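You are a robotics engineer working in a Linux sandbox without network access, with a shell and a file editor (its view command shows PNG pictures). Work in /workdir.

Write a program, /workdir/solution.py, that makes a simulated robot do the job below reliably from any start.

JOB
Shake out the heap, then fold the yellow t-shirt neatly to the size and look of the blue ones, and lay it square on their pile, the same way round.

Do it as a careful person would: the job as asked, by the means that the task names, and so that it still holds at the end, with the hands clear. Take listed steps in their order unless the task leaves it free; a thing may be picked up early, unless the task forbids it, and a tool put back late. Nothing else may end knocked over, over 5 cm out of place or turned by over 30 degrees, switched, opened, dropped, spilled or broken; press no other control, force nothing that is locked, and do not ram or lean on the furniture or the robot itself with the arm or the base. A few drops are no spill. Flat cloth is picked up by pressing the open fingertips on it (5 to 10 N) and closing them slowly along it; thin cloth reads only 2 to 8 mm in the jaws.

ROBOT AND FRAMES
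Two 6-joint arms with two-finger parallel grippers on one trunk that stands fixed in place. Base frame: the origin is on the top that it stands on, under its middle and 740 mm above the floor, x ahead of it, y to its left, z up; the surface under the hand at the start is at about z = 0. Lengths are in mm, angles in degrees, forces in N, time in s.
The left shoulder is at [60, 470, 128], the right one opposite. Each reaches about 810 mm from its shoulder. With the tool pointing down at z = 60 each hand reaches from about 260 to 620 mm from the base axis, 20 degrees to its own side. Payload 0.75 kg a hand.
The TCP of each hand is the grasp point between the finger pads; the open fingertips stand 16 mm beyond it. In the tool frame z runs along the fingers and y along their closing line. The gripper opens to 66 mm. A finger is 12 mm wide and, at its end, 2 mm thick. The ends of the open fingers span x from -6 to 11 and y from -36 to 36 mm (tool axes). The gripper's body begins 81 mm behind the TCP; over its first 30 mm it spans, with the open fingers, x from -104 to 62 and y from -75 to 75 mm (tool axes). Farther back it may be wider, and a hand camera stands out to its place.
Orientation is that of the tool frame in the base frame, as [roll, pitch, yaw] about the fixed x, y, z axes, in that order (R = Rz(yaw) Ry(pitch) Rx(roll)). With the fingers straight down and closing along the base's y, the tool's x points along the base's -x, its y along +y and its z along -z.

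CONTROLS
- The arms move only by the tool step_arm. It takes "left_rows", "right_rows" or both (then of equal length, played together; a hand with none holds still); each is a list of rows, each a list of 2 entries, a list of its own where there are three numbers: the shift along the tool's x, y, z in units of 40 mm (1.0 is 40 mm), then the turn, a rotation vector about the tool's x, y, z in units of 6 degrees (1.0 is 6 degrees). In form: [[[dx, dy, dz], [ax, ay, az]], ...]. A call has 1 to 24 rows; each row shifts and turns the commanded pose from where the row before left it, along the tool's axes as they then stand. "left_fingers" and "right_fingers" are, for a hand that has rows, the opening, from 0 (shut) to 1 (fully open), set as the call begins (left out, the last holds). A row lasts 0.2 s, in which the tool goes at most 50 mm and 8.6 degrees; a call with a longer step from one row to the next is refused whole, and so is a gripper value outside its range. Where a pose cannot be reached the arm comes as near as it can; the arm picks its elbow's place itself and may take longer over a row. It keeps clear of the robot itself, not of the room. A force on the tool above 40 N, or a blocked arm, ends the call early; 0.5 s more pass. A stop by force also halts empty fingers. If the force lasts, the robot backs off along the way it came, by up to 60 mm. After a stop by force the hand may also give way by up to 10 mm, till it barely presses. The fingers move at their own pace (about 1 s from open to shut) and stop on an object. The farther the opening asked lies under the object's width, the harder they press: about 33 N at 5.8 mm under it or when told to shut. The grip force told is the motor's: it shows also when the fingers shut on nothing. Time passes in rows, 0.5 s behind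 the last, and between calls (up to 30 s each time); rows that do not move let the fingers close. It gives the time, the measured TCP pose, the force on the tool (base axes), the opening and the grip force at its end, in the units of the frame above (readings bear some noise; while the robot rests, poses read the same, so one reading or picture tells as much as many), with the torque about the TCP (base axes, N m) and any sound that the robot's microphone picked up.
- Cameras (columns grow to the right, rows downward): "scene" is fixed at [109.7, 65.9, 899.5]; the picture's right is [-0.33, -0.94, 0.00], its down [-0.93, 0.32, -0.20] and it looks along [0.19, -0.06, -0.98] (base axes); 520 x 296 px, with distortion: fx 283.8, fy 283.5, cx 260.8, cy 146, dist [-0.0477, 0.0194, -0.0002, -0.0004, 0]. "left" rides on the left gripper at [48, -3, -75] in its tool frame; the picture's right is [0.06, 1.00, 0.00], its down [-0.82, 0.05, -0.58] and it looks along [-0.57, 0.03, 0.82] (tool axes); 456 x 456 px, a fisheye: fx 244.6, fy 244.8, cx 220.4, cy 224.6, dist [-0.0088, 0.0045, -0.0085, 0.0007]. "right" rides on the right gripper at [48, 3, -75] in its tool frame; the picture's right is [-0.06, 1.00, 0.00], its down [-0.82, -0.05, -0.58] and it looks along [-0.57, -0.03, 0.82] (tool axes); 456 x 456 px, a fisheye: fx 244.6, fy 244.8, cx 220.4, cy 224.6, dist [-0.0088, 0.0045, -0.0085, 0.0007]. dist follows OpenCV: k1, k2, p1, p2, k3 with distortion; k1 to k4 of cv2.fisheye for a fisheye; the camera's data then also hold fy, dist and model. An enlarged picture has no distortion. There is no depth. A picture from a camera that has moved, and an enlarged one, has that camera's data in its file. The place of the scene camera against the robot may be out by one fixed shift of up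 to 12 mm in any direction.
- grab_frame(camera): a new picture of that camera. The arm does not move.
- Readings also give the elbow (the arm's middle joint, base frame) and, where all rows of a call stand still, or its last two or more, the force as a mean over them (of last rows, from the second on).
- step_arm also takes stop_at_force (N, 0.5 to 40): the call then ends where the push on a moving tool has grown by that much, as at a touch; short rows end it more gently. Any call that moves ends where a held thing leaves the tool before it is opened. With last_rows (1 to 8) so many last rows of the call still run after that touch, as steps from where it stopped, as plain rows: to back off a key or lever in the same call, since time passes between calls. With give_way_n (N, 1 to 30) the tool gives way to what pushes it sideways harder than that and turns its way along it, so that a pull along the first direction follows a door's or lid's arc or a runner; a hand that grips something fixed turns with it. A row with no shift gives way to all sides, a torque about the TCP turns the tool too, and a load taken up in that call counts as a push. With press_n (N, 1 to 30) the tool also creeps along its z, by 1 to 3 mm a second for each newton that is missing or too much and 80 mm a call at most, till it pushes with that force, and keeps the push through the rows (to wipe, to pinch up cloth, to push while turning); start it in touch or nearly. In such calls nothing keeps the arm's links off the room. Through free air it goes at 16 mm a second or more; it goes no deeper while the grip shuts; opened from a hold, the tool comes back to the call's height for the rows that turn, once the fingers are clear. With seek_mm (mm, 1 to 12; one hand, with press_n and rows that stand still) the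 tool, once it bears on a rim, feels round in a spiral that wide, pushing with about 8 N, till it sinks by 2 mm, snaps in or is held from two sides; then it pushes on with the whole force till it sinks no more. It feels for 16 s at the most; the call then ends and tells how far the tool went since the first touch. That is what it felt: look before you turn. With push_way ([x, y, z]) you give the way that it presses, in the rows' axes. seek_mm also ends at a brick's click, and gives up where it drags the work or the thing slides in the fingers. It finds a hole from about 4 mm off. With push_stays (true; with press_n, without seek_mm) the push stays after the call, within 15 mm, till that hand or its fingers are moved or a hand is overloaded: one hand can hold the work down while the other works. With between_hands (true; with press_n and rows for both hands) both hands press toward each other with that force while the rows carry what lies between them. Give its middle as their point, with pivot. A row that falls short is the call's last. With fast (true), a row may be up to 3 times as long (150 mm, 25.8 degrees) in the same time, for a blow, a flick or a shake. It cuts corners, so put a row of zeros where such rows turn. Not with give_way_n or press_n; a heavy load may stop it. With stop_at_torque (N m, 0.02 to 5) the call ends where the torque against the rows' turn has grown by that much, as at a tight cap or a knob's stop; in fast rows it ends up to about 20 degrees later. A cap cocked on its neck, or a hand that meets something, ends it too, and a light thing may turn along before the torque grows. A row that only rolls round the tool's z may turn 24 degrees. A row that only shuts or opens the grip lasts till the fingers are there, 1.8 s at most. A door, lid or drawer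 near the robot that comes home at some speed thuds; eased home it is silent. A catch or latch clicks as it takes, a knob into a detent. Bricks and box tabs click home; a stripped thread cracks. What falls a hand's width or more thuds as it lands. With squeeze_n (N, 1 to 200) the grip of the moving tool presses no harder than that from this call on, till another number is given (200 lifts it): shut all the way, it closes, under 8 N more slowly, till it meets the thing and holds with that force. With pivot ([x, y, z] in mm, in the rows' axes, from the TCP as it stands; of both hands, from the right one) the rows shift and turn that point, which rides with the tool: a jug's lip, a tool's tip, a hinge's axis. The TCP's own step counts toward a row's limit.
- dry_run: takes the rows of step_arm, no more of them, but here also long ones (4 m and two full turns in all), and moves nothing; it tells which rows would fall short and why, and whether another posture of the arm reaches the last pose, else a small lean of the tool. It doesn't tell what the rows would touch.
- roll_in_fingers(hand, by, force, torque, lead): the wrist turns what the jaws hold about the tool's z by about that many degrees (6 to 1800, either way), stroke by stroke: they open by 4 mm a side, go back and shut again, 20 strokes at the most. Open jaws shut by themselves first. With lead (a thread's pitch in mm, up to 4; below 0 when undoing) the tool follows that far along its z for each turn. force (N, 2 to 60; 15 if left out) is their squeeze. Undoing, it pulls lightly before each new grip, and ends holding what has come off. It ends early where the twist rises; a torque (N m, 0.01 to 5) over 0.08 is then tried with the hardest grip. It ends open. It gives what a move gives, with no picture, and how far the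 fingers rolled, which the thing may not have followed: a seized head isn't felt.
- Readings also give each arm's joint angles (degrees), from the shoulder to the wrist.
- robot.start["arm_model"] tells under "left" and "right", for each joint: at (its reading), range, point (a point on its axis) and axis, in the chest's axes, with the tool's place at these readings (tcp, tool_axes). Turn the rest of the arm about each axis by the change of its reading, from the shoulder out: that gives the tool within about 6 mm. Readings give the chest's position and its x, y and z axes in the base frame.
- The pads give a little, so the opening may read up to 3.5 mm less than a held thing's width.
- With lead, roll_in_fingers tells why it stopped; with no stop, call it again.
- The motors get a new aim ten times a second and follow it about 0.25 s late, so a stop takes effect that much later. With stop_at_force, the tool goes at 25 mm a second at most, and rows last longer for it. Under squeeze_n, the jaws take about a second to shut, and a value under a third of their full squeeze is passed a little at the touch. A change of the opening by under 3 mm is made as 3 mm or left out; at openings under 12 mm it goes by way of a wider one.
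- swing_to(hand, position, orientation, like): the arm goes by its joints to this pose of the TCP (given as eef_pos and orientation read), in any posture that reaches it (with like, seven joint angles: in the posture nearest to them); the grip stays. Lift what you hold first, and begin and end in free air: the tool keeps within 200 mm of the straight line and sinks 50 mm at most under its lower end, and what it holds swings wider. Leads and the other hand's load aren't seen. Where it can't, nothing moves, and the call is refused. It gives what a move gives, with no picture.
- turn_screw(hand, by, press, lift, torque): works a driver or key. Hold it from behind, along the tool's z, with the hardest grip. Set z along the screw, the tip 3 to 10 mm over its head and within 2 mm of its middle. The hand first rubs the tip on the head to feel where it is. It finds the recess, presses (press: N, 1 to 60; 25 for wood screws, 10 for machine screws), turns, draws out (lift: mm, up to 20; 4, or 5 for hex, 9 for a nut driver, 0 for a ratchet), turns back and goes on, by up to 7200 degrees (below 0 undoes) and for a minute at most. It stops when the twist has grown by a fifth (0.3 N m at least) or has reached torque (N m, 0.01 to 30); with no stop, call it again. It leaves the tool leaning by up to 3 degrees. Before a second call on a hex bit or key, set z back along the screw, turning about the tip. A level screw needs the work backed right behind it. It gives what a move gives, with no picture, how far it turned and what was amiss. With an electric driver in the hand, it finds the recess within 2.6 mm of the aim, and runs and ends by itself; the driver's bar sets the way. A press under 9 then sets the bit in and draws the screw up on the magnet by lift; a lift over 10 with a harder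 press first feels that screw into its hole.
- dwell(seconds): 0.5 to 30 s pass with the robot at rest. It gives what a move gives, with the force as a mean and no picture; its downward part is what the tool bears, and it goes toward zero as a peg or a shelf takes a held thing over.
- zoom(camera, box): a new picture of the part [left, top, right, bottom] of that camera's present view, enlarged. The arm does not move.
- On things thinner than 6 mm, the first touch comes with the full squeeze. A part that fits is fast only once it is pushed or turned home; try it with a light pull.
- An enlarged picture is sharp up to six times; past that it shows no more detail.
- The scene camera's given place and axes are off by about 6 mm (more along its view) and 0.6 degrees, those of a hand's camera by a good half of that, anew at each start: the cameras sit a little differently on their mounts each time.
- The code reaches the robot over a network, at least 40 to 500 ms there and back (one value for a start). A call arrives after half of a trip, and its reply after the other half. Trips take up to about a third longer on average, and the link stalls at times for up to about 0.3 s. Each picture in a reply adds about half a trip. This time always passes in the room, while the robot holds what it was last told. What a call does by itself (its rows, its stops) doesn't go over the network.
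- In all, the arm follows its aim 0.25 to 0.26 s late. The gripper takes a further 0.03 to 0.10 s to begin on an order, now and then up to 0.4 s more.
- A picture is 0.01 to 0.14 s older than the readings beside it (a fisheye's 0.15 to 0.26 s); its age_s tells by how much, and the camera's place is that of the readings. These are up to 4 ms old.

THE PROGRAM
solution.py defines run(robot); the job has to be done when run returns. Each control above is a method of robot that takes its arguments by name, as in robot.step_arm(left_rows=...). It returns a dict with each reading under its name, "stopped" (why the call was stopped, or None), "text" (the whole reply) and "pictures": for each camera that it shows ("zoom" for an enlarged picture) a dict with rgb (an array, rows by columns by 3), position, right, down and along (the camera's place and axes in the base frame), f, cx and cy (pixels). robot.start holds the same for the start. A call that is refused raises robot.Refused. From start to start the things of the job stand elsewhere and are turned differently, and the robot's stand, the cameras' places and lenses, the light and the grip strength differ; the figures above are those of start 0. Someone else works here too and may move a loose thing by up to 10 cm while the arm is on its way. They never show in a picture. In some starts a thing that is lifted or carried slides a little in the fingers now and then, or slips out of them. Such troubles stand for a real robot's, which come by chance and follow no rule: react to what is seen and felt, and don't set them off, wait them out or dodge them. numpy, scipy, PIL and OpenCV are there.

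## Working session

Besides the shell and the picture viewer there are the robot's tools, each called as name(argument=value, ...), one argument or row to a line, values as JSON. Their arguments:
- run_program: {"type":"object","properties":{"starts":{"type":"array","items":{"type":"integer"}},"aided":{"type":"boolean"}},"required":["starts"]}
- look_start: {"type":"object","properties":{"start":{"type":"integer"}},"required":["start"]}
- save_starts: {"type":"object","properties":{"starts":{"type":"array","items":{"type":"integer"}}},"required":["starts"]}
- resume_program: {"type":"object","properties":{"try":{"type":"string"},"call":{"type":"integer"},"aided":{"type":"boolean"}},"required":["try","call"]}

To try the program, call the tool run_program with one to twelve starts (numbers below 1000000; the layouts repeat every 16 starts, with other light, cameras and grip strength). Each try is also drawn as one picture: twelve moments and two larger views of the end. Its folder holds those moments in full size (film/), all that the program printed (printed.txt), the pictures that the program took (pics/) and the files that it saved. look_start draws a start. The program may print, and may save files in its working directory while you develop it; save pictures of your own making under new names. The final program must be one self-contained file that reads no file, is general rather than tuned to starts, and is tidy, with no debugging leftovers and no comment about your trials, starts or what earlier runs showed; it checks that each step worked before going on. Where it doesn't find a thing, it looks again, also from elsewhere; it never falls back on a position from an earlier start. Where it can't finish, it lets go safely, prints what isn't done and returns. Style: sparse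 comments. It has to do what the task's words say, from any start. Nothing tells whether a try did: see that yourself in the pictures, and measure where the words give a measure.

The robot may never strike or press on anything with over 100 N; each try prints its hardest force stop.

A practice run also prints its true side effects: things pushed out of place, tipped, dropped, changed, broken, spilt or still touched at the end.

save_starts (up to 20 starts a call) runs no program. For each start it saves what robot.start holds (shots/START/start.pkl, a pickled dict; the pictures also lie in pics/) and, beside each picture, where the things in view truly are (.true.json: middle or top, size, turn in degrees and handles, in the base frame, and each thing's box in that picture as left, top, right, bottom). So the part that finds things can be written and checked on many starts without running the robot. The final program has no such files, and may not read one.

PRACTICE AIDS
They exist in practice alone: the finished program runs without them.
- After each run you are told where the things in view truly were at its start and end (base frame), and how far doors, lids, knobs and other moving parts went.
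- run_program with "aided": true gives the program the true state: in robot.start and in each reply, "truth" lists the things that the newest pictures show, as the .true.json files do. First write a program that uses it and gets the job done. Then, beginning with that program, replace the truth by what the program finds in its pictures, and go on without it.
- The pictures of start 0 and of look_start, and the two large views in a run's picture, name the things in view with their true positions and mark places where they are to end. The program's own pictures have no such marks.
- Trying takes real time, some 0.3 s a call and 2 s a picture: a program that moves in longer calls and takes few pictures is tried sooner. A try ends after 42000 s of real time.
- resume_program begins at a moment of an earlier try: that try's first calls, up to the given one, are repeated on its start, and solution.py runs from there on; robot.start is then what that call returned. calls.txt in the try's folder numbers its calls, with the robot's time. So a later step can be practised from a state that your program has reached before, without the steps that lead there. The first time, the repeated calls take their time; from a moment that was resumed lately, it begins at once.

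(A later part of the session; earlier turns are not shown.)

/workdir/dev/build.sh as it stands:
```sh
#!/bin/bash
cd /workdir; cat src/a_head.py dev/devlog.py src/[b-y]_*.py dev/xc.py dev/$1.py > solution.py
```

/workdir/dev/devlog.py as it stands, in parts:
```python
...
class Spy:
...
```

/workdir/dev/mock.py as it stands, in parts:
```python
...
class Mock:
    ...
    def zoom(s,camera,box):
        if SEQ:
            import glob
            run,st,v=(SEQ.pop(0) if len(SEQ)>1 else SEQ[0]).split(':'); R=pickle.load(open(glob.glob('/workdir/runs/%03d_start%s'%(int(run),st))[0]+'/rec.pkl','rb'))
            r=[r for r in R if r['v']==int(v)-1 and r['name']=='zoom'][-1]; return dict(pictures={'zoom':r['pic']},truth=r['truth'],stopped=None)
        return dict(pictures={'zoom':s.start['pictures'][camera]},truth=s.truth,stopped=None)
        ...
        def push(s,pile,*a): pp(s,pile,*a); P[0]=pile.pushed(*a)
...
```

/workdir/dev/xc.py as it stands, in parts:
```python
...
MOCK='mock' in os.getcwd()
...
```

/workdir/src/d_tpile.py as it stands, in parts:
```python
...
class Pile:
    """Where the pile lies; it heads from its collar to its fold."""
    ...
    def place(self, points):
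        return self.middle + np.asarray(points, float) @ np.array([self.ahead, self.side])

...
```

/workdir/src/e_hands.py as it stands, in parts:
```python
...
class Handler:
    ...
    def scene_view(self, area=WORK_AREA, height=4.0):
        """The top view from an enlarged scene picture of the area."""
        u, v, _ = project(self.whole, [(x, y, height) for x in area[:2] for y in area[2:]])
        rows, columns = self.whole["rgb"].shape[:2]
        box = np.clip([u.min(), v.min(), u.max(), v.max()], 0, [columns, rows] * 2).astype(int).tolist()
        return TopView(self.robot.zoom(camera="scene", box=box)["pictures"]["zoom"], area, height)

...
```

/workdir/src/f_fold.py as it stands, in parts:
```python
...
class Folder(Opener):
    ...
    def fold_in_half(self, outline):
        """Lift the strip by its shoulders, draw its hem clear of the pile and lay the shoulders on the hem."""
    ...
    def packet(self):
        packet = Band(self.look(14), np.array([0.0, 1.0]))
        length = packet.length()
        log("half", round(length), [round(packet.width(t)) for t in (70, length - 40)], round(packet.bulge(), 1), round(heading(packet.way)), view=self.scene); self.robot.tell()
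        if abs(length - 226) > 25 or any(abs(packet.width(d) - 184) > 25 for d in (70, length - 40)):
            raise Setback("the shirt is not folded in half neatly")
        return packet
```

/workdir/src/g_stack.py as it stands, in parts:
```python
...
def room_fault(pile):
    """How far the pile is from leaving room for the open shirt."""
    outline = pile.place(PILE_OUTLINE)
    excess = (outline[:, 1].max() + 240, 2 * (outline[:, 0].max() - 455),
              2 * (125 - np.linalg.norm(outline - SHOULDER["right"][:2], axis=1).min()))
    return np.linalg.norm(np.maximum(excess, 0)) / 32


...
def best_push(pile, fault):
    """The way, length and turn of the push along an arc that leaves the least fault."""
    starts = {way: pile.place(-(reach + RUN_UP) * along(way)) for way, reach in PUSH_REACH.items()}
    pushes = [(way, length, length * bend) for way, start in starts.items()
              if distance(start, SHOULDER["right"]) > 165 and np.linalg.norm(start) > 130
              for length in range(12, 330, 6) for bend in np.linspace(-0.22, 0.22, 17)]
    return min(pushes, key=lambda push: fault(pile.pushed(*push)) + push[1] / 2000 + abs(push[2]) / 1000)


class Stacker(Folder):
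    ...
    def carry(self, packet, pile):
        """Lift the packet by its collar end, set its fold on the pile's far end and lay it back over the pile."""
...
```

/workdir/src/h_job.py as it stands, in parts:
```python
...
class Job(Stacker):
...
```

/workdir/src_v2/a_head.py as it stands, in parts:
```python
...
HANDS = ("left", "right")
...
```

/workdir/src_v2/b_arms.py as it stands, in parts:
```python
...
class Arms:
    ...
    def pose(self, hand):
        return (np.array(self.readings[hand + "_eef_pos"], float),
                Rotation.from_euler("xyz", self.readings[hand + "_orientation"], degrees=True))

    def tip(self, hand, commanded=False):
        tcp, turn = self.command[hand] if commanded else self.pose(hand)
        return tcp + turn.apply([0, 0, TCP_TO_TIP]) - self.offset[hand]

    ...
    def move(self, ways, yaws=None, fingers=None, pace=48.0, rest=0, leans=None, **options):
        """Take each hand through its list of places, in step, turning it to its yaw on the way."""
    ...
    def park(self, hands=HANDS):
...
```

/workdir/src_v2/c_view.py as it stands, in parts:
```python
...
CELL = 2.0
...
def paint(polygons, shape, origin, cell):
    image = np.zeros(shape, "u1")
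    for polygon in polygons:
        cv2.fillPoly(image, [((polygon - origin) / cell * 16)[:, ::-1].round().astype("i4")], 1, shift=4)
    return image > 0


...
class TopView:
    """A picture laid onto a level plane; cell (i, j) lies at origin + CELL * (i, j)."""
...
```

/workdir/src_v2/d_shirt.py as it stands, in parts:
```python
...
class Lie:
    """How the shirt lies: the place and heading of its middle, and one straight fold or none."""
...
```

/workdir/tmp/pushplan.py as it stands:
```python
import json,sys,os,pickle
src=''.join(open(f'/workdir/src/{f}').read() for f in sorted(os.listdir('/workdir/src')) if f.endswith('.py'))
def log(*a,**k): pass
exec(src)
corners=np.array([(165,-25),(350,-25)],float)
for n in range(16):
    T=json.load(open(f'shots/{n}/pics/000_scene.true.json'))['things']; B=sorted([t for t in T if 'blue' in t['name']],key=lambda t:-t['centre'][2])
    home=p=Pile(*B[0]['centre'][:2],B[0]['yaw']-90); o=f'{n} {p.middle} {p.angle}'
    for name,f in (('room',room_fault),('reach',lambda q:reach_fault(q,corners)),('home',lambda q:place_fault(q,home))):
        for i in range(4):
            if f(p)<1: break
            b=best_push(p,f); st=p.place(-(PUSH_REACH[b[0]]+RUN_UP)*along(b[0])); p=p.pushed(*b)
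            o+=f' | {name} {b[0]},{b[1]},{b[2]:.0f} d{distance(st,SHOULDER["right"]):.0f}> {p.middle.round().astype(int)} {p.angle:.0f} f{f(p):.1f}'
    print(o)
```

```bash
cd /workdir; python3 - <<'E'
p='src/g_stack.py'; s=open(p).read()
s=s.replace("outline[:, 1].max() + 240,","outline[:, 1].max() + 228,").replace("np.linalg.norm(np.maximum(excess, 0)) / 32","np.linalg.norm(np.maximum(excess, 0)) / 30")
s=s.replace("push[1] / 2000 + abs(push[2]) / 1000","push[1] / 500 + abs(push[2]) / 500").replace("2 * (125 - np","2 * (118 - np")
open(p,'w').write(s)
E
python3 tmp/pushplan.py | grep -E "^(3|8|10|15) "
cat > dev/x16.py <<'E'
class Air(Job):
    def look(s,height=4.):
        if s.real: 
            V=s.scene_view(); log('air',view=V)
        s.scene=TopView(s.whole,height=height); s.scene.seen[:]=True
        s.cloth=paint([s.shapes.pop(0) if len(s.shapes)>1 else s.shapes[0]],s.scene.seen.shape,s.scene.origin,CELL); return s.scene.places[s.cloth]
    def sight(s,*a): pass
    def press(s,*a): pass
    def close(s,sweeps,push):
        s.arms.move({h:[s.arms.tip(h,True)+np.r_[w,-3]] for h,w in sweeps.items()},fingers=0.06,rest=3); s.look_real()
    def look_real(s):
        if not MOCK:
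            p=s.robot.zoom(camera='scene',box=[60,0,460,296])['pictures']['zoom']; _N[0]+=1; cv2.imwrite(f'v{_N[0]:02d}_air.png',p['rgb'][...,::-1])
    def release(s,*a): s.look_real(); Job.release(s,*a)
    def holds(s,h): return True
    def check_pile(s,p): s.look_real()
def snap(*a): pass
def run(robot):
    H=Air(Spy(robot)); H.real=not MOCK; A=H.arms; A.park()
    play=A.play
    def chk(poses,*a,**k):
        want={h:p[-1] for h,p in poses.items()}
        try: play(poses,*a,**k)
        except Setback as e: log('   TROUBLE',e, A.readings['text'][:600])
        log('      err',{h:((A.pose(h)[0]-w[0]).round().tolist(),round(np.degrees((A.pose(h)[1]*w[1].inv()).magnitude())),'lean',round(np.degrees(np.arccos(-w[1].apply([0,0,1])[2])))) for h,w in want.items()},[k for k in A.readings if 'short' in k or 'reach' in k])
    A.play=chk
    for h in HANDS: A.offset[h][2]=0 if MOCK else 75
    for hem,mid,pile in ((-235,235,Pile(320,-188,15)),(-170,215,Pile(262,-178,-2))):
        L=Lie(mid,hem+217,270,0,400); S=L.place([(0,16),(52,0),(93,27),(87,437),(-87,437),(-93,27),(-52,0)])
        D=np.array([(168,-10),(342,-10),(342,300),(168,300)],float)
        P=np.array([(255,-9),(307,-25),(348,2),(346,200),(164,200),(162,2),(203,-25)],float)+(mid-235,0)
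        H.shapes=[S,D,P]; log('=== fold',hem,mid); H.fold_in_half(S); log('=== carry'); H.carry(H.packet(),pile)
E
bash dev/build.sh x16; python3 dev/mock.py 12; cut -c1-200 tmp/mock_start12/log.txt
```

```text
3 [ 325. -299.] 21.0 | room 270,78,-17 d378> [ 342 -375] 4 f0.0 | reach 90,186,10 d298> [ 313 -191] 14 f0.0 | home 270,108,3 d478> [ 342 -295] 17 f0.7
8 [ 268. -294.] 33.0 | room 270,60,-8 d329> [ 297 -347] 25 f0.0 | reach 90,168,-28 d301> [ 265 -182] -3 f0.2 | home 270,114,25 d490> [ 284 -294] 22 f1.1 | home 180,18,4 d452> [ 268 -301] 26 f0.6
10 [ 283. -318.] 28.0 | room 270,30,-5 d324> [ 296 -345] 23 f0.0 | reach 90,168,-23 d296> [ 262 -180] -0 f0.1 | home 270,138,27 d487> [ 294 -315] 27 f0.4
15 [ 254. -301.] -4.0 | reach 90,114,3 d184> [ 259 -187] -1 f0.2 | home 270,114,-3 d480> [ 254 -301] -4 f0.0
mock done 41 calls 89 s; cpu 0.5
  [2 t=2.7 +0] 10r  L[270 500 189] F[0 0 0] w66.0 g0.1 R[ 270 -500  229] F[0 0 0] w66.0 g0.0 
=== fold -235 235
<v01> strip 436 [190, 182, 178] 0.7
    truth {'own_corners': [[220, 96, 1], [228, 24, 1], [126, -32, 1], [301, 72, 1]], 'neck': [202, -67, 5], 'lies_open': 0.21, 'top_z': 111, 'corners': [[324, 88, 4], [275, 118, 4], [107, -31, 8], [18
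  [3 t=7.0 +0] 18r  L[335 141  55] F[0 0 0] w39.6 g0.1 R[152 169  53] F[0 0 0] w39.6 g0.0 
      err {'left': ([0.0, 0.0, -0.0], 0, 'lean', 10), 'right': ([0.0, 0.0, -0.0], 0, 'lean', 28)} []
  [4 t=8.1 +0] 2r  L[325 158  26] F[0 0 0] w39.6 g0.1 R[142 154  25] F[0 0 0] w39.6 g0.0 
      err {'left': ([0.0, 0.0, -0.0], 0, 'lean', 10), 'right': ([0.0, 0.0, -0.0], 0, 'lean', 23)} []
  [5 t=9.6 +0] 4r  L[308 149  23] F[0 0 0] w3.96 g0.1 R[160 144  22] F[0 0 0] w3.96 g0.0 
      err {'left': ([0.0, 0.0, -0.0], 0, 'lean', 10), 'right': ([0.0, 0.0, -0.0], 0, 'lean', 23)} []
  [6 t=12.3 +0] 10r  L[330 226 255] F[0 0 0] w3.96 g0.1 R[179 214 249] F[0 0 0] w3.96 g0.0 
      err {'left': ([0.0, 0.0, -0.0], 0, 'lean', 16), 'right': ([0.0, 0.0, 0.0], 0, 'lean', 56)} []
<v02> dragged [255. -10.] [255. 226.] -90 141
    truth {'own_corners': [[220, 96, 1], [228, 24, 1], [126, -32, 1], [301, 72, 1]], 'neck': [202, -67, 5], 'lies_open': 0.21, 'top_z': 111, 'corners': [[324, 88, 4], [275, 118, 4], [107, -31, 8], [18
  [7 t=15.4 +0] 12r  L[330  25  37] F[0 0 0] w3.96 g0.1 R[180  25  37] F[0 0 0] w3.96 g0.0 
      err {'left': ([0.0, -0.0, -0.0], 0, 'lean', 19), 'right': ([0.0, 0.0, -0.0], 0, 'lean', 20)} []
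  [8 t=16.5 +0] 2r  L[330  25  37] F[0 0 0] w23.099999999999998 g0.1 R[180  25  37] F[0 0 0] w23.099999999999998 g0.0 
      err {'left': ([0.0, -0.0, -0.0], 0, 'lean', 19), 'right': ([0.0, 0.0, -0.0], 0, 'lean', 20)} []
  [9 t=17.8 +0] 3r  L[357  11  85] F[0 0 0] w23.099999999999998 g0.1 R[151   8  84] F[0 0 0] w23.099999999999998 g0.0 
      err {'left': ([0.0, -0.0, -0.0], 0, 'lean', 10), 'right': ([0.0, 0.0, -0.0], 0, 'lean', 20)} []
  [10 t=19.1 +0] 3r  L[359  79 134] F[0 0 0] w23.099999999999998 g0.1 R[151 -62 134] F[0 0 0] w23.099999999999998 g0.0 
      err {'left': ([0.0, 0.0, -0.0], 0, 'lean', 19), 'right': ([0.0, 0.0, -0.0], 0, 'lean', 20)} []
  [11 t=22.2 +0] 12r  L[270 500 186] F[0 0 0] w23.099999999999998 g0.1 R[ 270 -500  226] F[0 0 0] w23.099999999999998 g0.0 
      err {'left': ([0.0, 0.0, -0.0], 0, 'lean', 0), 'right': ([0.0, 0.0, -0.0], 0, 'lean', 0)} []
=== carry
<v03> half 224 [190, 186] 0.8 90
    truth {'own_corners': [[220, 96, 1], [228, 24, 1], [126, -32, 1], [301, 72, 1]], 'neck': [202, -67, 5], 'lies_open': 0.21, 'top_z': 111, 'corners': [[324, 88, 4], [275, 118, 4], [107, -31, 8], [18
  [12 t=25.5 +0] 13r  L[194  -3  59] F[0 0 0] w48.18 g0.1 R[356  -3  59] F[0 0 0] w48.18 g0.0 
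      err {'left': ([0.0, -0.0, -0.0], 0, 'lean', 22), 'right': ([0.0, 0.0, -0.0], 0, 'lean', 22)} []
  [13 t=26.6 +0] 2r  L[174  -3  26] F[0 0 0] w48.18 g0.1 R[336  -3  26] F[0 0 0] w48.18 g0.0 
      err {'left': ([0.0, -0.0, -0.0], 0, 'lean', 22), 'right': ([0.0, 0.0, -0.0], 0, 'lean', 22)} []
  [14 t=28.1 +0] 4r  L[174  21  23] F[0 0 0] w3.96 g0.1 R[336  21  23] F[0 0 0] w3.96 g0.0 
      err {'left': ([0.0, -0.0, -0.0], 0, 'lean', 22), 'right': ([0.0, 0.0, -0.0], 0, 'lean', 22)} []
  [15 t=30.4 +0] 8r  L[174  66 277] F[0 0 0] w3.96 g0.1 R[332  60 275] F[0 0 0] w3.96 g0.0 
      err {'left': ([0.0, -0.0, 0.0], 0, 'lean', 22), 'right': ([0.0, 0.0, 0.0], 0, 'lean', 37)} []
  [16 t=34.1 +0] 15r  L[417 -73 273] F[0 0 0] w3.96 g0.1 R[ 461 -234  277] F[0 0 0] w3.96 g0.0 
      err {'left': ([0.0, 0.0, 0.0], 0, 'lean', 44), 'right': ([0.0, 0.0, 0.0], 0, 'lean', 22)} []
    truth {'own_corners': [[220, 96, 1], [228, 24, 1], [126, -32, 1], [301, 72, 1]], 'neck': [202, -67, 5], 'lies_open': 0.21, 'top_z': 111, 'corners': [[324, 88, 4], [275, 118, 4], [107, -31, 8], [18
  [17 t=37.0 +0] 11r  L[ 252 -122  105] F[0 0 0] w3.96 g0.1 R[ 294 -279  105] F[0 0 0] w3.96 g0.0 
      err {'left': ([-0.0, 0.0, 0.0], 0, 'lean', 22), 'right': ([0.0, 0.0, 0.0], 0, 'lean', 22)} []
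    truth {'own_corners': [[220, 96, 1], [228, 24, 1], [126, -32, 1], [301, 72, 1]], 'neck': [202, -67, 5], 'lies_open': 0.21, 'top_z': 111, 'corners': [[324, 88, 4], [275, 118, 4], [107, -31, 8], [18
  [18 t=38.1 +0] 2r  L[ 234 -127   70] F[0 0 0] w3.96 g0.1 R[ 276 -284   70] F[0 0 0] w3.96 g0.0 
      err {'left': ([-0.0, 0.0, 0.0], 0, 'lean', 22), 'right': ([0.0, 0.0, 0.0], 0, 'lean', 22)} []
ends {'left': array([-0.,  0., -0.]), 'right': array([0., 0., 0.])} {'left': array([-64.,  76.]), 'right': array([-64., -76.])} 184
  [19 t=39.2 +0] 2r  L[ 234 -127   70] F[0 0 0] w29.7 g0.1 R[ 276 -284   70] F[0 0 0] w29.7 g0.0 
      err {'left': ([-0.0, 0.0, 0.0], 0, 'lean', 22), 'right': ([0.0, 0.0, 0.0], 0, 'lean', 22)} []
  [20 t=40.5 +0] 3r  L[ 199 -136  117] F[0 0 0] w29.7 g0.1 R[ 241 -293  117] F[0 0 0] w29.7 g0.0 
      err {'left': ([-0.0, 0.0, 0.0], 0, 'lean', 22), 'right': ([0.0, 0.0, 0.0], 0, 'lean', 22)} []
  [21 t=41.8 +0] 3r  L[239 -47 177] F[0 0 0] w29.7 g0.1 R[ 281 -383  177] F[0 0 0] w29.7 g0.0 
      err {'left': ([0.0, 0.0, 0.0], 0, 'lean', 22), 'right': ([0.0, 0.0, 0.0], 0, 'lean', 22)} []
  [22 t=45.3 +0] 14r  L[270 500 186] F[0 0 0] w29.7 g0.1 R[ 270 -500  226] F[0 0 0] w29.7 g0.0 
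      err {'left': ([0.0, 0.0, 0.0], 0, 'lean', 0), 'right': ([0.0, 0.0, 0.0], 0, 'lean', 0)} []
=== fold -170 215
<v04> strip 438 [190, 182, 178] 0.7
    truth {'own_corners': [[220, 96, 1], [228, 24, 1], [126, -32, 1], [301, 72, 1]], 'neck': [202, -67, 5], 'lies_open': 0.21, 'top_z': 111, 'corners': [[324, 88, 4], [275, 118, 4], [107, -31, 8], [18
  [23 t=49.8 +0] 19r  L[315 207  55] F[0 0 0] w39.6 g0.1 R[130 231  49] F[0 0 0] w39.6 g0.0 
      err {'left': ([0.0, 0.0, 0.0], 0, 'lean', 10), 'right': ([-0.0, 0.0, 0.0], 0, 'lean', 49)} []
  [24 t=50.9 +0] 2r  L[305 224  26] F[0 0 0] w39.6 g0.1 R[120 215  22] F[0 0 0] w39.6 g0.0 
      err {'left': ([0.0, 0.0, 0.0], 0, 'lean', 10), 'right': ([-0.0, 0.0, 0.0], 0, 'lean', 44)} []
  [25 t=52.4 +0] 4r  L[288 215  23] F[0 0 0] w3.96 g0.1 R[137 205  19] F[0 0 0] w3.96 g0.0 
      err {'left': ([0.0, 0.0, 0.0], 0, 'lean', 10), 'right': ([-0.0, 0.0, 0.0], 0, 'lean', 44)} []
  [26 t=54.9 +0] 9r  L[330 226 255] F[0 0 0] w3.96 g0.1 R[179 214 249] F[0 0 0] w3.96 g0.0 
      err {'left': ([0.0, 0.0, 0.0], 0, 'lean', 16), 'right': ([-0.0, -0.0, 0.0], 0, 'lean', 56)} []
<v05> dragged [255. -10.] [255. 226.] -90 141
    truth {'own_corners': [[220, 96, 1], [228, 24, 1], [126, -32, 1], [301, 72, 1]], 'neck': [202, -67, 5], 'lies_open': 0.21, 'top_z': 111, 'corners': [[324, 88, 4], [275, 118, 4], [107, -31, 8], [18
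  [27 t=58.0 +0] 12r  L[330  25  37] F[0 0 0] w3.96 g0.1 R[180  25  37] F[0 0 0] w3.96 g0.0 
      err {'left': ([0.0, 0.0, 0.0], 0, 'lean', 19), 'right': ([-0.0, 0.0, 0.0], 0, 'lean', 20)} []
  [28 t=59.1 +0] 2r  L[330  25  37] F[0 0 0] w23.099999999999998 g0.1 R[180  25  37] F[0 0 0] w23.099999999999998 g0.0 
      err {'left': ([0.0, 0.0, 0.0], 0, 'lean', 19), 'right': ([-0.0, 0.0, 0.0], 0, 'lean', 20)} []
  [29 t=60.4 +0] 3r  L[357  11  85] F[0 0 0] w23.099999999999998 g0.1 R[151   8  84] F[0 0 0] w23.099999999999998 g0.0 
      err {'left': ([0.0, 0.0, 0.0], 0, 'lean', 10), 'right': ([-0.0, 0.0, 0.0], 0, 'lean', 20)} []
  [30 t=61.7 +0] 3r  L[359  79 134] F[0 0 0] w23.099999999999998 g0.1 R[151 -62 134] F[0 0 0] w23.099999999999998 g0.0 
      err {'left': ([0.0, 0.0, 0.0], 0, 'lean', 19), 'right': ([-0.0, 0.0, 0.0], 0, 'lean', 20)} []
  [31 t=64.8 +0] 12r  L[270 500 186] F[0 0 0] w23.099999999999998 g0.1 R[ 270 -500  226] F[0 0 0] w23.099999999999998 g0.0 
      err {'left': ([0.0, 0.0, 0.0], 0, 'lean', 0), 'right': ([-0.0, -0.0, -0.0], 0, 'lean', 0)} []
=== carry
<v06> half 224 [190, 186] 0.8 90
    truth {'own_corners': [[220, 96, 1], [228, 24, 1], [126, -32, 1], [301, 72, 1]], 'neck': [202, -67, 5], 'lies_open': 0.21, 'top_z': 111, 'corners': [[324, 88, 4], [275, 118, 4], [107, -31, 8], [18
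  [32 t=68.1 +0] 13r  L[174  -3  59] F[0 0 0] w48.18 g0.1 R[336  -3  59] F[0 0 0] w48.18 g0.0 
      err {'left': ([0.0, 0.0, 0.0], 0, 'lean', 22), 'right': ([-0.0, 0.0, -0.0], 0, 'lean', 22)} []
  [33 t=69.2 +0] 2r  L[154  -3  26] F[0 0 0] w48.18 g0.1 R[316  -3  26] F[0 0 0] w48.18 g0.0 
      err {'left': ([0.0, 0.0, 0.0], 0, 'lean', 22), 'right': ([-0.0, 0.0, -0.0], 0, 'lean', 22)} []
  [34 t=70.7 +0] 4r  L[154  21  23] F[0 0 0] w3.96 g0.1 R[316  21  23] F[0 0 0] w3.96 g0.0 
      err {'left': ([0.0, 0.0, 0.0], 0, 'lean', 22), 'right': ([-0.0, 0.0, 0.0], 0, 'lean', 22)} []
  [35 t=73.0 +0] 8r  L[154  66 277] F[0 0 0] w3.96 g0.1 R[313  60 275] F[0 0 0] w3.96 g0.0 
      err {'left': ([0.0, 0.0, 0.0], 0, 'lean', 22), 'right': ([-0.0, -0.0, 0.0], 0, 'lean', 36)} []
  [36 t=77.1 +0] 17r  L[387 -97 273] F[0 0 0] w3.96 g0.1 R[ 384 -263  277] F[0 0 0] w3.96 g0.0 
      err {'left': ([0.0, 0.0, 0.0], 0, 'lean', 46), 'right': ([-0.0, -0.0, -0.0], 0, 'lean', 22)} []
    truth {'own_corners': [[220, 96, 1], [228, 24, 1], [126, -32, 1], [301, 72, 1]], 'neck': [202, -67, 5], 'lies_open': 0.21, 'top_z': 111, 'corners': [[324, 88, 4], [275, 118, 4], [107, -31, 8], [18
  [37 t=80.0 +0] 11r  L[216 -95 105] F[0 0 0] w3.96 g0.1 R[ 210 -257  105] F[0 0 0] w3.96 g0.0 
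      err {'left': ([0.0, -0.0, 0.0], 0, 'lean', 22), 'right': ([-0.0, 0.0, 0.0], 0, 'lean', 22)} []
    truth {'own_corners': [[220, 96, 1], [228, 24, 1], [126, -32, 1], [301, 72, 1]], 'neck': [202, -67, 5], 'lies_open': 0.21, 'top_z': 111, 'corners': [[324, 88, 4], [275, 118, 4], [107, -31, 8], [18
  [38 t=81.1 +0] 2r  L[198 -95  70] F[0 0 0] w3.96 g0.1 R[ 192 -257   70] F[0 0 0] w3.96 g0.0 
      err {'left': ([0.0, -0.0, 0.0], 0, 'lean', 22), 'right': ([-0.0, 0.0, 0.0], 0, 'lean', 22)} []
ends {'left': array([-0.,  0.,  0.]), 'right': array([-0.,  0.,  0.])} {'left': array([-64.,  76.]), 'right': array([-64., -76.])} 184
  [39 t=82.2 +0] 2r  L[198 -95  70] F[0 0 0] w29.7 g0.1 R[ 192 -257   70] F[0 0 0] w29.7 g0.0 
      err {'left': ([0.0, -0.0, 0.0], 0, 'lean', 22), 'right': ([-0.0, 0.0, 0.0], 0, 'lean', 22)} []
  [40 t=83.5 +0] 3r  L[161 -94 117] F[0 0 0] w29.7 g0.1 R[ 156 -255  117] F[0 0 0] w29.7 g0.0 
      err {'left': ([0.0, -0.0, 0.0], 0, 'lean', 22), 'right': ([-0.0, 0.0, 0.0], 0, 'lean', 22)} []
  [41 t=84.8 +0] 3r  L[201  -4 177] F[0 0 0] w29.7 g0.1 R[ 196 -345  177] F[0 0 0] w29.7 g0.0 
      err {'left': ([0.0, -0.0, 0.0], 0, 'lean', 22), 'right': ([-0.0, 0.0, -0.0], 0, 'lean', 22)} []
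  [42 t=88.7 +0] 16r  L[270 500 186] F[0 0 0] w29.7 g0.1 R[ 270 -500  226] F[0 0 0] w29.7 g0.0 
      err {'left': ([0.0, 0.0, 0.0], 0, 'lean', 0), 'right': ([-0.0, 0.0, -0.0], 0, 'lean', 0)} []
```

run_program(
  starts=[0],
  aided=true,
)

```text
start 0: the program ran to its end; ended at 99 s after 58 calls; force stops 0; side effects: none; picture: runs/031_start0/film.png
truly, at the start (base frame, mm): yellow t-shirt middle [224.0, 17.0, 32.0], its own corners (two of the hem, then the upper outer ends) [[220.0, 96.0, 1.0], [228.0, 24.0, 1.0], [126.0, -32.0, 1.0], [301.0, 72.0, 1.0]], the middle of its top edge [202.0, -67.0, 5.0], 21% lying open; folded blue t-shirt middle [310.0, -349.0, 31.0], turned 93.0 degrees; folded blue t-shirt middle [298.0, -355.0, 10.0], turned 91.0 degrees
truly, at the end (base frame, mm): yellow t-shirt middle [224.0, 17.0, 32.0], its own corners (two of the hem, then the upper outer ends) [[220.0, 96.0, 1.0], [228.0, 24.0, 1.0], [126.0, -32.0, 1.0], [301.0, 72.0, 1.0]], the middle of its top edge [202.0, -67.0, 5.0], 21% lying open; folded blue t-shirt middle [310.0, -349.0, 31.0], turned 93.0 degrees; folded blue t-shirt middle [298.0, -355.0, 10.0], turned 91.0 degrees
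```

```bash
cd /workdir; grep -v truth runs/031_start0/log.txt | cut -c1-220; python3 dev/vs.py 31 all air 300
```

```text
  [2 t=2.5 +1] 8r  L[270 498 188] F[4 0 2] w66.1 g0.1 R[ 270 -499  226] F[5 0 3] w66.1 g0.0 
=== fold -235 235
<v01> air
<v02> strip 436 [190, 182, 178] 0.7
  [4 t=7.2 +3] 18r  L[338 142 136] F[0 0 3] w40.0 g0.0 R[156 167 127] F[ 1 -6 -1] w40.0 g0.3 
      err {'left': ([3.0, 1.0, 6.0], 1, 'lean', 10), 'right': ([4.0, -2.0, -0.0], 1, 'lean', 31)} []
  [5 t=8.5 +1] 3r  L[323 156 101] F[ 3 -3  1] w40.0 g0.1 R[142 153  99] F[ 0 -8 -1] w40.0 g0.0 
      err {'left': ([1.0, -1.0, -0.0], 1, 'lean', 10), 'right': ([3.0, -1.0, -1.0], 1, 'lean', 26)} []
  [6 t=10.0 +1] 4r  L[308 148  94] F[ 5 -5  0] w3.9 g0.0 R[156 144  95] F[ -1 -15  -1] w3.9 g0.0 
      err {'left': ([3.0, -0.0, -4.0], 0, 'lean', 10), 'right': ([1.0, -1.0, -2.0], 1, 'lean', 24)} []
  [8 t=13.1 +2] 11r  L[330 226 324] F[ 0  0 -2] w3.9 g0.0 R[172 217 299] F[ 0 -1 -3] w3.9 g0.1 
      err {'left': ([1.0, -1.0, -6.0], 1, 'lean', 11), 'right': ([-5.0, 4.0, -23.0], 3, 'lean', 66)} []
<v04> air
<v05> dragged [255. -10.] [255. 226.] -90 144
  [10 t=16.5 +2] 12r  L[332  28 113] F[-7 10 -2] w3.9 g0.0 R[177  28 104] F[ 2 10 -1] w3.9 g0.0 
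      err {'left': ([1.0, 2.0, 1.0], 1, 'lean', 15), 'right': ([-1.0, 3.0, -8.0], 2, 'lean', 20)} []
  [12 t=18.7 +4] 2r  L[332  28 113] F[-7 10 -1] w23.0 g0.0 R[178  27 104] F[0 0 0] w23.0 g0.0 
      err {'left': ([1.0, 1.0, 1.0], 0, 'lean', 15), 'right': ([-0.0, 1.0, -8.0], 1, 'lean', 20)} []
  [13 t=20.0 +3] 3r  L[358  10 149] F[  8 -12   3] w23.0 g0.2 R[152   6 146] F[ 0  0 -3] w23.0 g0.0 
      err {'left': ([0.0, -3.0, -11.0], 1, 'lean', 9), 'right': ([3.0, -2.0, -14.0], 2, 'lean', 20)} []
  [14 t=21.3 +1] 3r  L[360  77 198] F[ 0 -2 -3] w23.0 g0.0 R[148 -58 205] F[0 7 1] w23.0 g0.0 
      err {'left': ([1.0, -3.0, -12.0], 1, 'lean', 11), 'right': ([-2.0, 3.0, -4.0], 1, 'lean', 20)} []
  [15 t=24.5 +2] 12r  L[270 500 260] F[ 3 -1  2] w23.0 g0.1 R[ 268 -501  296] F[-3  2 -6] w23.0 g0.0 
      err {'left': ([0.0, 0.0, -0.0], 1, 'lean', 0), 'right': ([-2.0, -1.0, -5.0], 1, 'lean', 0)} []
=== carry
<v07> air
<v08> half 224 [190, 186] 0.8 90
  [17 t=28.3 +2] 14r  L[198  -6 137] F[ 1 -1  2] w47.9 g0.0 R[356  -4 137] F[-6 -6 -2] w47.9 g0.0 
      err {'left': ([4.0, -2.0, 3.0], 1, 'lean', 22), 'right': ([0.0, -0.0, 3.0], 1, 'lean', 22)} []
  [18 t=29.4 +1] 2r  L[174  -2 101] F[ 1 -4  1] w47.9 g0.0 R[338  -3  92] F[10 10  0] w47.9 g0.1 
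      err {'left': ([4.0, -1.0, -1.0], 1, 'lean', 22), 'right': ([2.0, -0.0, -10.0], 1, 'lean', 22)} []
  [19 t=30.9 +1] 4r  L[171  22  90] F[ 1 -9  0] w3.4 g0.1 R[337  20  99] F[ -8 -11  -2] w3.1 g0.1 
      err {'left': ([1.0, -2.0, -9.0], 1, 'lean', 22), 'right': ([1.0, -1.0, 1.0], 0, 'lean', 22)} []
  [21 t=33.5 +1] 8r  L[172  66 342] F[ 0  1 -4] w3.4 g0.0 R[336  58 336] F[8 9 5] w3.1 g0.0 
      err {'left': ([1.0, -3.0, -10.0], 2, 'lean', 21), 'right': ([4.0, 2.0, -12.0], 2, 'lean', 48)} []
  [22 t=37.4 +2] 16r  L[415 -70 345] F[ 0 -2  1] w3.4 g0.0 R[ 464 -235  345] F[4 2 0] w3.1 g0.0 
      err {'left': ([-1.0, -1.0, -1.0], 0, 'lean', 55), 'right': ([3.0, 0.0, -6.0], 1, 'lean', 22)} []
  [24 t=40.5 +1] 11r  L[ 255 -118  178] F[-3 12 -4] w3.4 g0.0 R[ 296 -282  181] F[5 2 2] w3.1 g0.1 
      err {'left': ([3.0, 1.0, -2.0], 1, 'lean', 26), 'right': ([2.0, -2.0, 1.0], 0, 'lean', 22)} []
  [25 t=41.8 +1] 3r  L[ 236 -125  148] F[ 0 -1  3] w3.4 g0.1 R[ 276 -284  146] F[5 3 2] w3.1 g0.0 
      err {'left': ([5.0, -0.0, 3.0], 1, 'lean', 23), 'right': ([3.0, -1.0, 1.0], 0, 'lean', 22)} []
ends {'left': array([ 2., -1.,  3.]), 'right': array([0., 1., 1.])} {'left': array([-63.,  79.]), 'right': array([-65., -77.])} 184
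  [27 t=44.0 +1] 2r  L[ 236 -125  146] F[ 1 -3  2] w29.4 g0.1 R[ 275 -284  145] F[-1 -1 -1] w30.2 g0.1 
      err {'left': ([4.0, -0.0, 1.0], 1, 'lean', 23), 'right': ([1.0, -1.0, 1.0], 0, 'lean', 22)} []
  [28 t=45.3 +1] 3r  L[ 201 -134  176] F[  4 -14   4] w29.4 g0.1 R[ 237 -294  187] F[ 1 -1 -3] w30.2 g0.0 
      err {'left': ([5.0, -1.0, -15.0], 2, 'lean', 29), 'right': ([-1.0, -2.0, -5.0], 1, 'lean', 22)} []
  [29 t=46.6 +1] 3r  L[238 -48 242] F[  2 -11   4] w29.4 g0.1 R[ 276 -383  248] F[-3  0 -4] w30.2 g0.1 
      err {'left': ([2.0, -4.0, -9.0], 1, 'lean', 22), 'right': ([-2.0, -1.0, -4.0], 1, 'lean', 22)} []
  [30 t=50.1 +2] 14r  L[268 499 257] F[-3 -2 -4] w29.4 g0.1 R[ 268 -500  297] F[-4  2 -5] w30.2 g0.1 
      err {'left': ([-2.0, -1.0, -4.0], 1, 'lean', 0), 'right': ([-2.0, -0.0, -4.0], 1, 'lean', 0)} []
=== fold -170 215
<v12> air
<v13> strip 438 [190, 182, 178] 0.7
  [32 t=55.0 +2] 19r  L[318 207 133] F[1 0 4] w39.5 g0.0 R[133 229 126] F[ 1 -4  2] w39.2 g0.0 
      err {'left': ([3.0, -0.0, 4.0], 1, 'lean', 10), 'right': ([3.0, -2.0, 3.0], 1, 'lean', 52)} []
  [33 t=56.3 +1] 3r  L[303 223 103] F[ 1 -1  1] w39.5 g0.0 R[120 214  93] F[  2 -15   0] w39.2 g0.1 
      err {'left': ([1.0, -2.0, 2.0], 1, 'lean', 10), 'right': ([3.0, -2.0, -3.0], 1, 'lean', 47)} []
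  [34 t=57.8 +1] 4r  L[289 215  97] F[ 5 -4 -1] w3.1 g0.1 R[135 206  86] F[-1 11  0] w4.2 g0.1 
      err {'left': ([4.0, -0.0, -1.0], 0, 'lean', 10), 'right': ([1.0, -1.0, -8.0], 1, 'lean', 44)} []
  [36 t=60.7 +1] 10r  L[332 226 323] F[ 0 -1 -2] w3.1 g0.0 R[174 217 299] F[ 0  6 -1] w4.2 g0.0 
      err {'left': ([2.0, -2.0, -8.0], 1, 'lean', 11), 'right': ([-3.0, 5.0, -22.0], 3, 'lean', 66)} []
<v15> air
<v16> dragged [255. -10.] [255. 226.] -90 143
  [38 t=64.2 +2] 12r  L[334  28 113] F[-7 10 -2] w3.1 g0.0 R[177  26 104] F[2 9 0] w4.2 g0.1 
      err {'left': ([3.0, 1.0, 0.0], 0, 'lean', 15), 'right': ([-1.0, 1.0, -8.0], 2, 'lean', 20)} []
  [40 t=66.3 +2] 2r  L[335  27 112] F[-6  8 -2] w23.0 g0.1 R[177  26 104] F[0 2 1] w23.2 g0.0 
      err {'left': ([4.0, 0.0, -0.0], 0, 'lean', 15), 'right': ([-2.0, 0.0, -8.0], 1, 'lean', 20)} []
  [41 t=67.6 +2] 3r  L[358  12 147] F[ 6 -7  1] w23.0 g0.1 R[151   5 146] F[ 1  0 -4] w23.2 g0.0 
      err {'left': ([0.0, -1.0, -13.0], 2, 'lean', 9), 'right': ([2.0, -3.0, -13.0], 2, 'lean', 20)} []
  [42 t=69.2 +1] 3r  L[360  78 204] F[-4  4 -3] w23.0 g0.0 R[147 -61 205] F[0 7 1] w23.2 g0.1 
      err {'left': ([1.0, -2.0, -6.0], 1, 'lean', 11), 'right': ([-3.0, 1.0, -4.0], 1, 'lean', 20)} []
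  [43 t=72.4 +2] 12r  L[272 498 260] F[ 5 -1  3] w23.0 g0.1 R[ 268 -500  297] F[-3  2 -5] w23.2 g0.0 
      err {'left': ([2.0, -2.0, -1.0], 1, 'lean', 0), 'right': ([-2.0, -0.0, -4.0], 1, 'lean', 0)} []
=== carry
<v18> air
<v19> half 224 [190, 186] 0.8 90
  [45 t=76.2 +2] 14r  L[177  -5 136] F[ 1 -1  2] w48.2 g0.0 R[336  -2 139] F[1 1 3] w48.2 g0.1 
      err {'left': ([3.0, -1.0, 2.0], 0, 'lean', 22), 'right': ([-0.0, 1.0, 6.0], 1, 'lean', 22)} []
  [46 t=77.3 +1] 2r  L[155  -3 104] F[ 0 -1  2] w48.2 g0.0 R[318  -4  94] F[ 7 11  0] w48.2 g0.0 
      err {'left': ([4.0, -1.0, 3.0], 1, 'lean', 22), 'right': ([2.0, -0.0, -8.0], 1, 'lean', 22)} []
  [47 t=78.8 +1] 4r  L[154  22  90] F[  0 -10  -1] w3.9 g0.0 R[316  18  99] F[ -8 -11  -2] w5.3 g0.0 
      err {'left': ([3.0, -1.0, -9.0], 1, 'lean', 22), 'right': ([0.0, -2.0, 1.0], 1, 'lean', 22)} []
  [49 t=81.4 +1] 8r  L[153  66 344] F[ 0  0 -2] w3.9 g0.0 R[316  56 333] F[ 1  1 -2] w5.3 g0.0 
      err {'left': ([0.0, -3.0, -9.0], 2, 'lean', 21), 'right': ([5.0, 1.0, -16.0], 2, 'lean', 46)} []
  [50 t=85.5 +2] 17r  L[386 -94 347] F[-4  5 -2] w3.9 g0.1 R[ 383 -263  351] F[6 3 5] w5.3 g0.1 
      err {'left': ([-1.0, 0.0, 0.0], 0, 'lean', 57), 'right': ([1.0, 1.0, -1.0], 1, 'lean', 22)} []
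  [52 t=88.7 +1] 11r  L[221 -97 168] F[  3 -12   2] w3.9 g0.1 R[ 209 -257  182] F[3 3 3] w5.3 g0.0 
      err {'left': ([4.0, -1.0, -12.0], 2, 'lean', 22), 'right': ([1.0, -0.0, 2.0], 0, 'lean', 22)} []
  [53 t=90.0 +1] 3r  L[200 -94 131] F[  4 -12   0] w3.9 g0.0 R[ 190 -256  146] F[3 4 2] w5.3 g0.2 
      err {'left': ([5.0, -1.0, -14.0], 2, 'lean', 22), 'right': ([2.0, 0.0, 2.0], 0, 'lean', 22)} []
ends {'left': array([  1.,   1., -14.]), 'right': array([1., 0., 2.])} {'left': array([-63.,  76.]), 'right': array([-67., -76.])} 185
  [55 t=92.2 +1] 2r  L[199 -94 131] F[ 2 -8  1] w30.0 g0.1 R[ 190 -256  146] F[-1  1  0] w29.4 g0.0 
      err {'left': ([4.0, -0.0, -14.0], 2, 'lean', 22), 'right': ([2.0, 0.0, 1.0], 0, 'lean', 22)} []
  [56 t=93.5 +1] 3r  L[162 -92 174] F[ 1  0 -3] w30.0 g0.0 R[ 152 -259  186] F[ 0 -1 -4] w29.4 g0.0 
      err {'left': ([4.0, 0.0, -18.0], 2, 'lean', 22), 'right': ([-0.0, -4.0, -6.0], 1, 'lean', 22)} []
  [57 t=95.0 +1] 3r  L[199  -6 243] F[ 1 -8  2] w30.0 g0.1 R[ 190 -347  248] F[-1  2 -3] w29.4 g0.1 
      err {'left': ([0.0, -4.0, -8.0], 1, 'lean', 22), 'right': ([-2.0, -1.0, -4.0], 0, 'lean', 22)} []
  [58 t=99.1 +2] 16r  L[268 498 257] F[-3  0 -4] w30.0 g0.0 R[ 268 -500  298] F[-4  1 -3] w29.4 g0.0 
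      err {'left': ([-2.0, -2.0, -4.0], 1, 'lean', 0), 'right': ([-2.0, -0.0, -3.0], 1, 'lean', 0)} []
(1510, 1876, 3)
```

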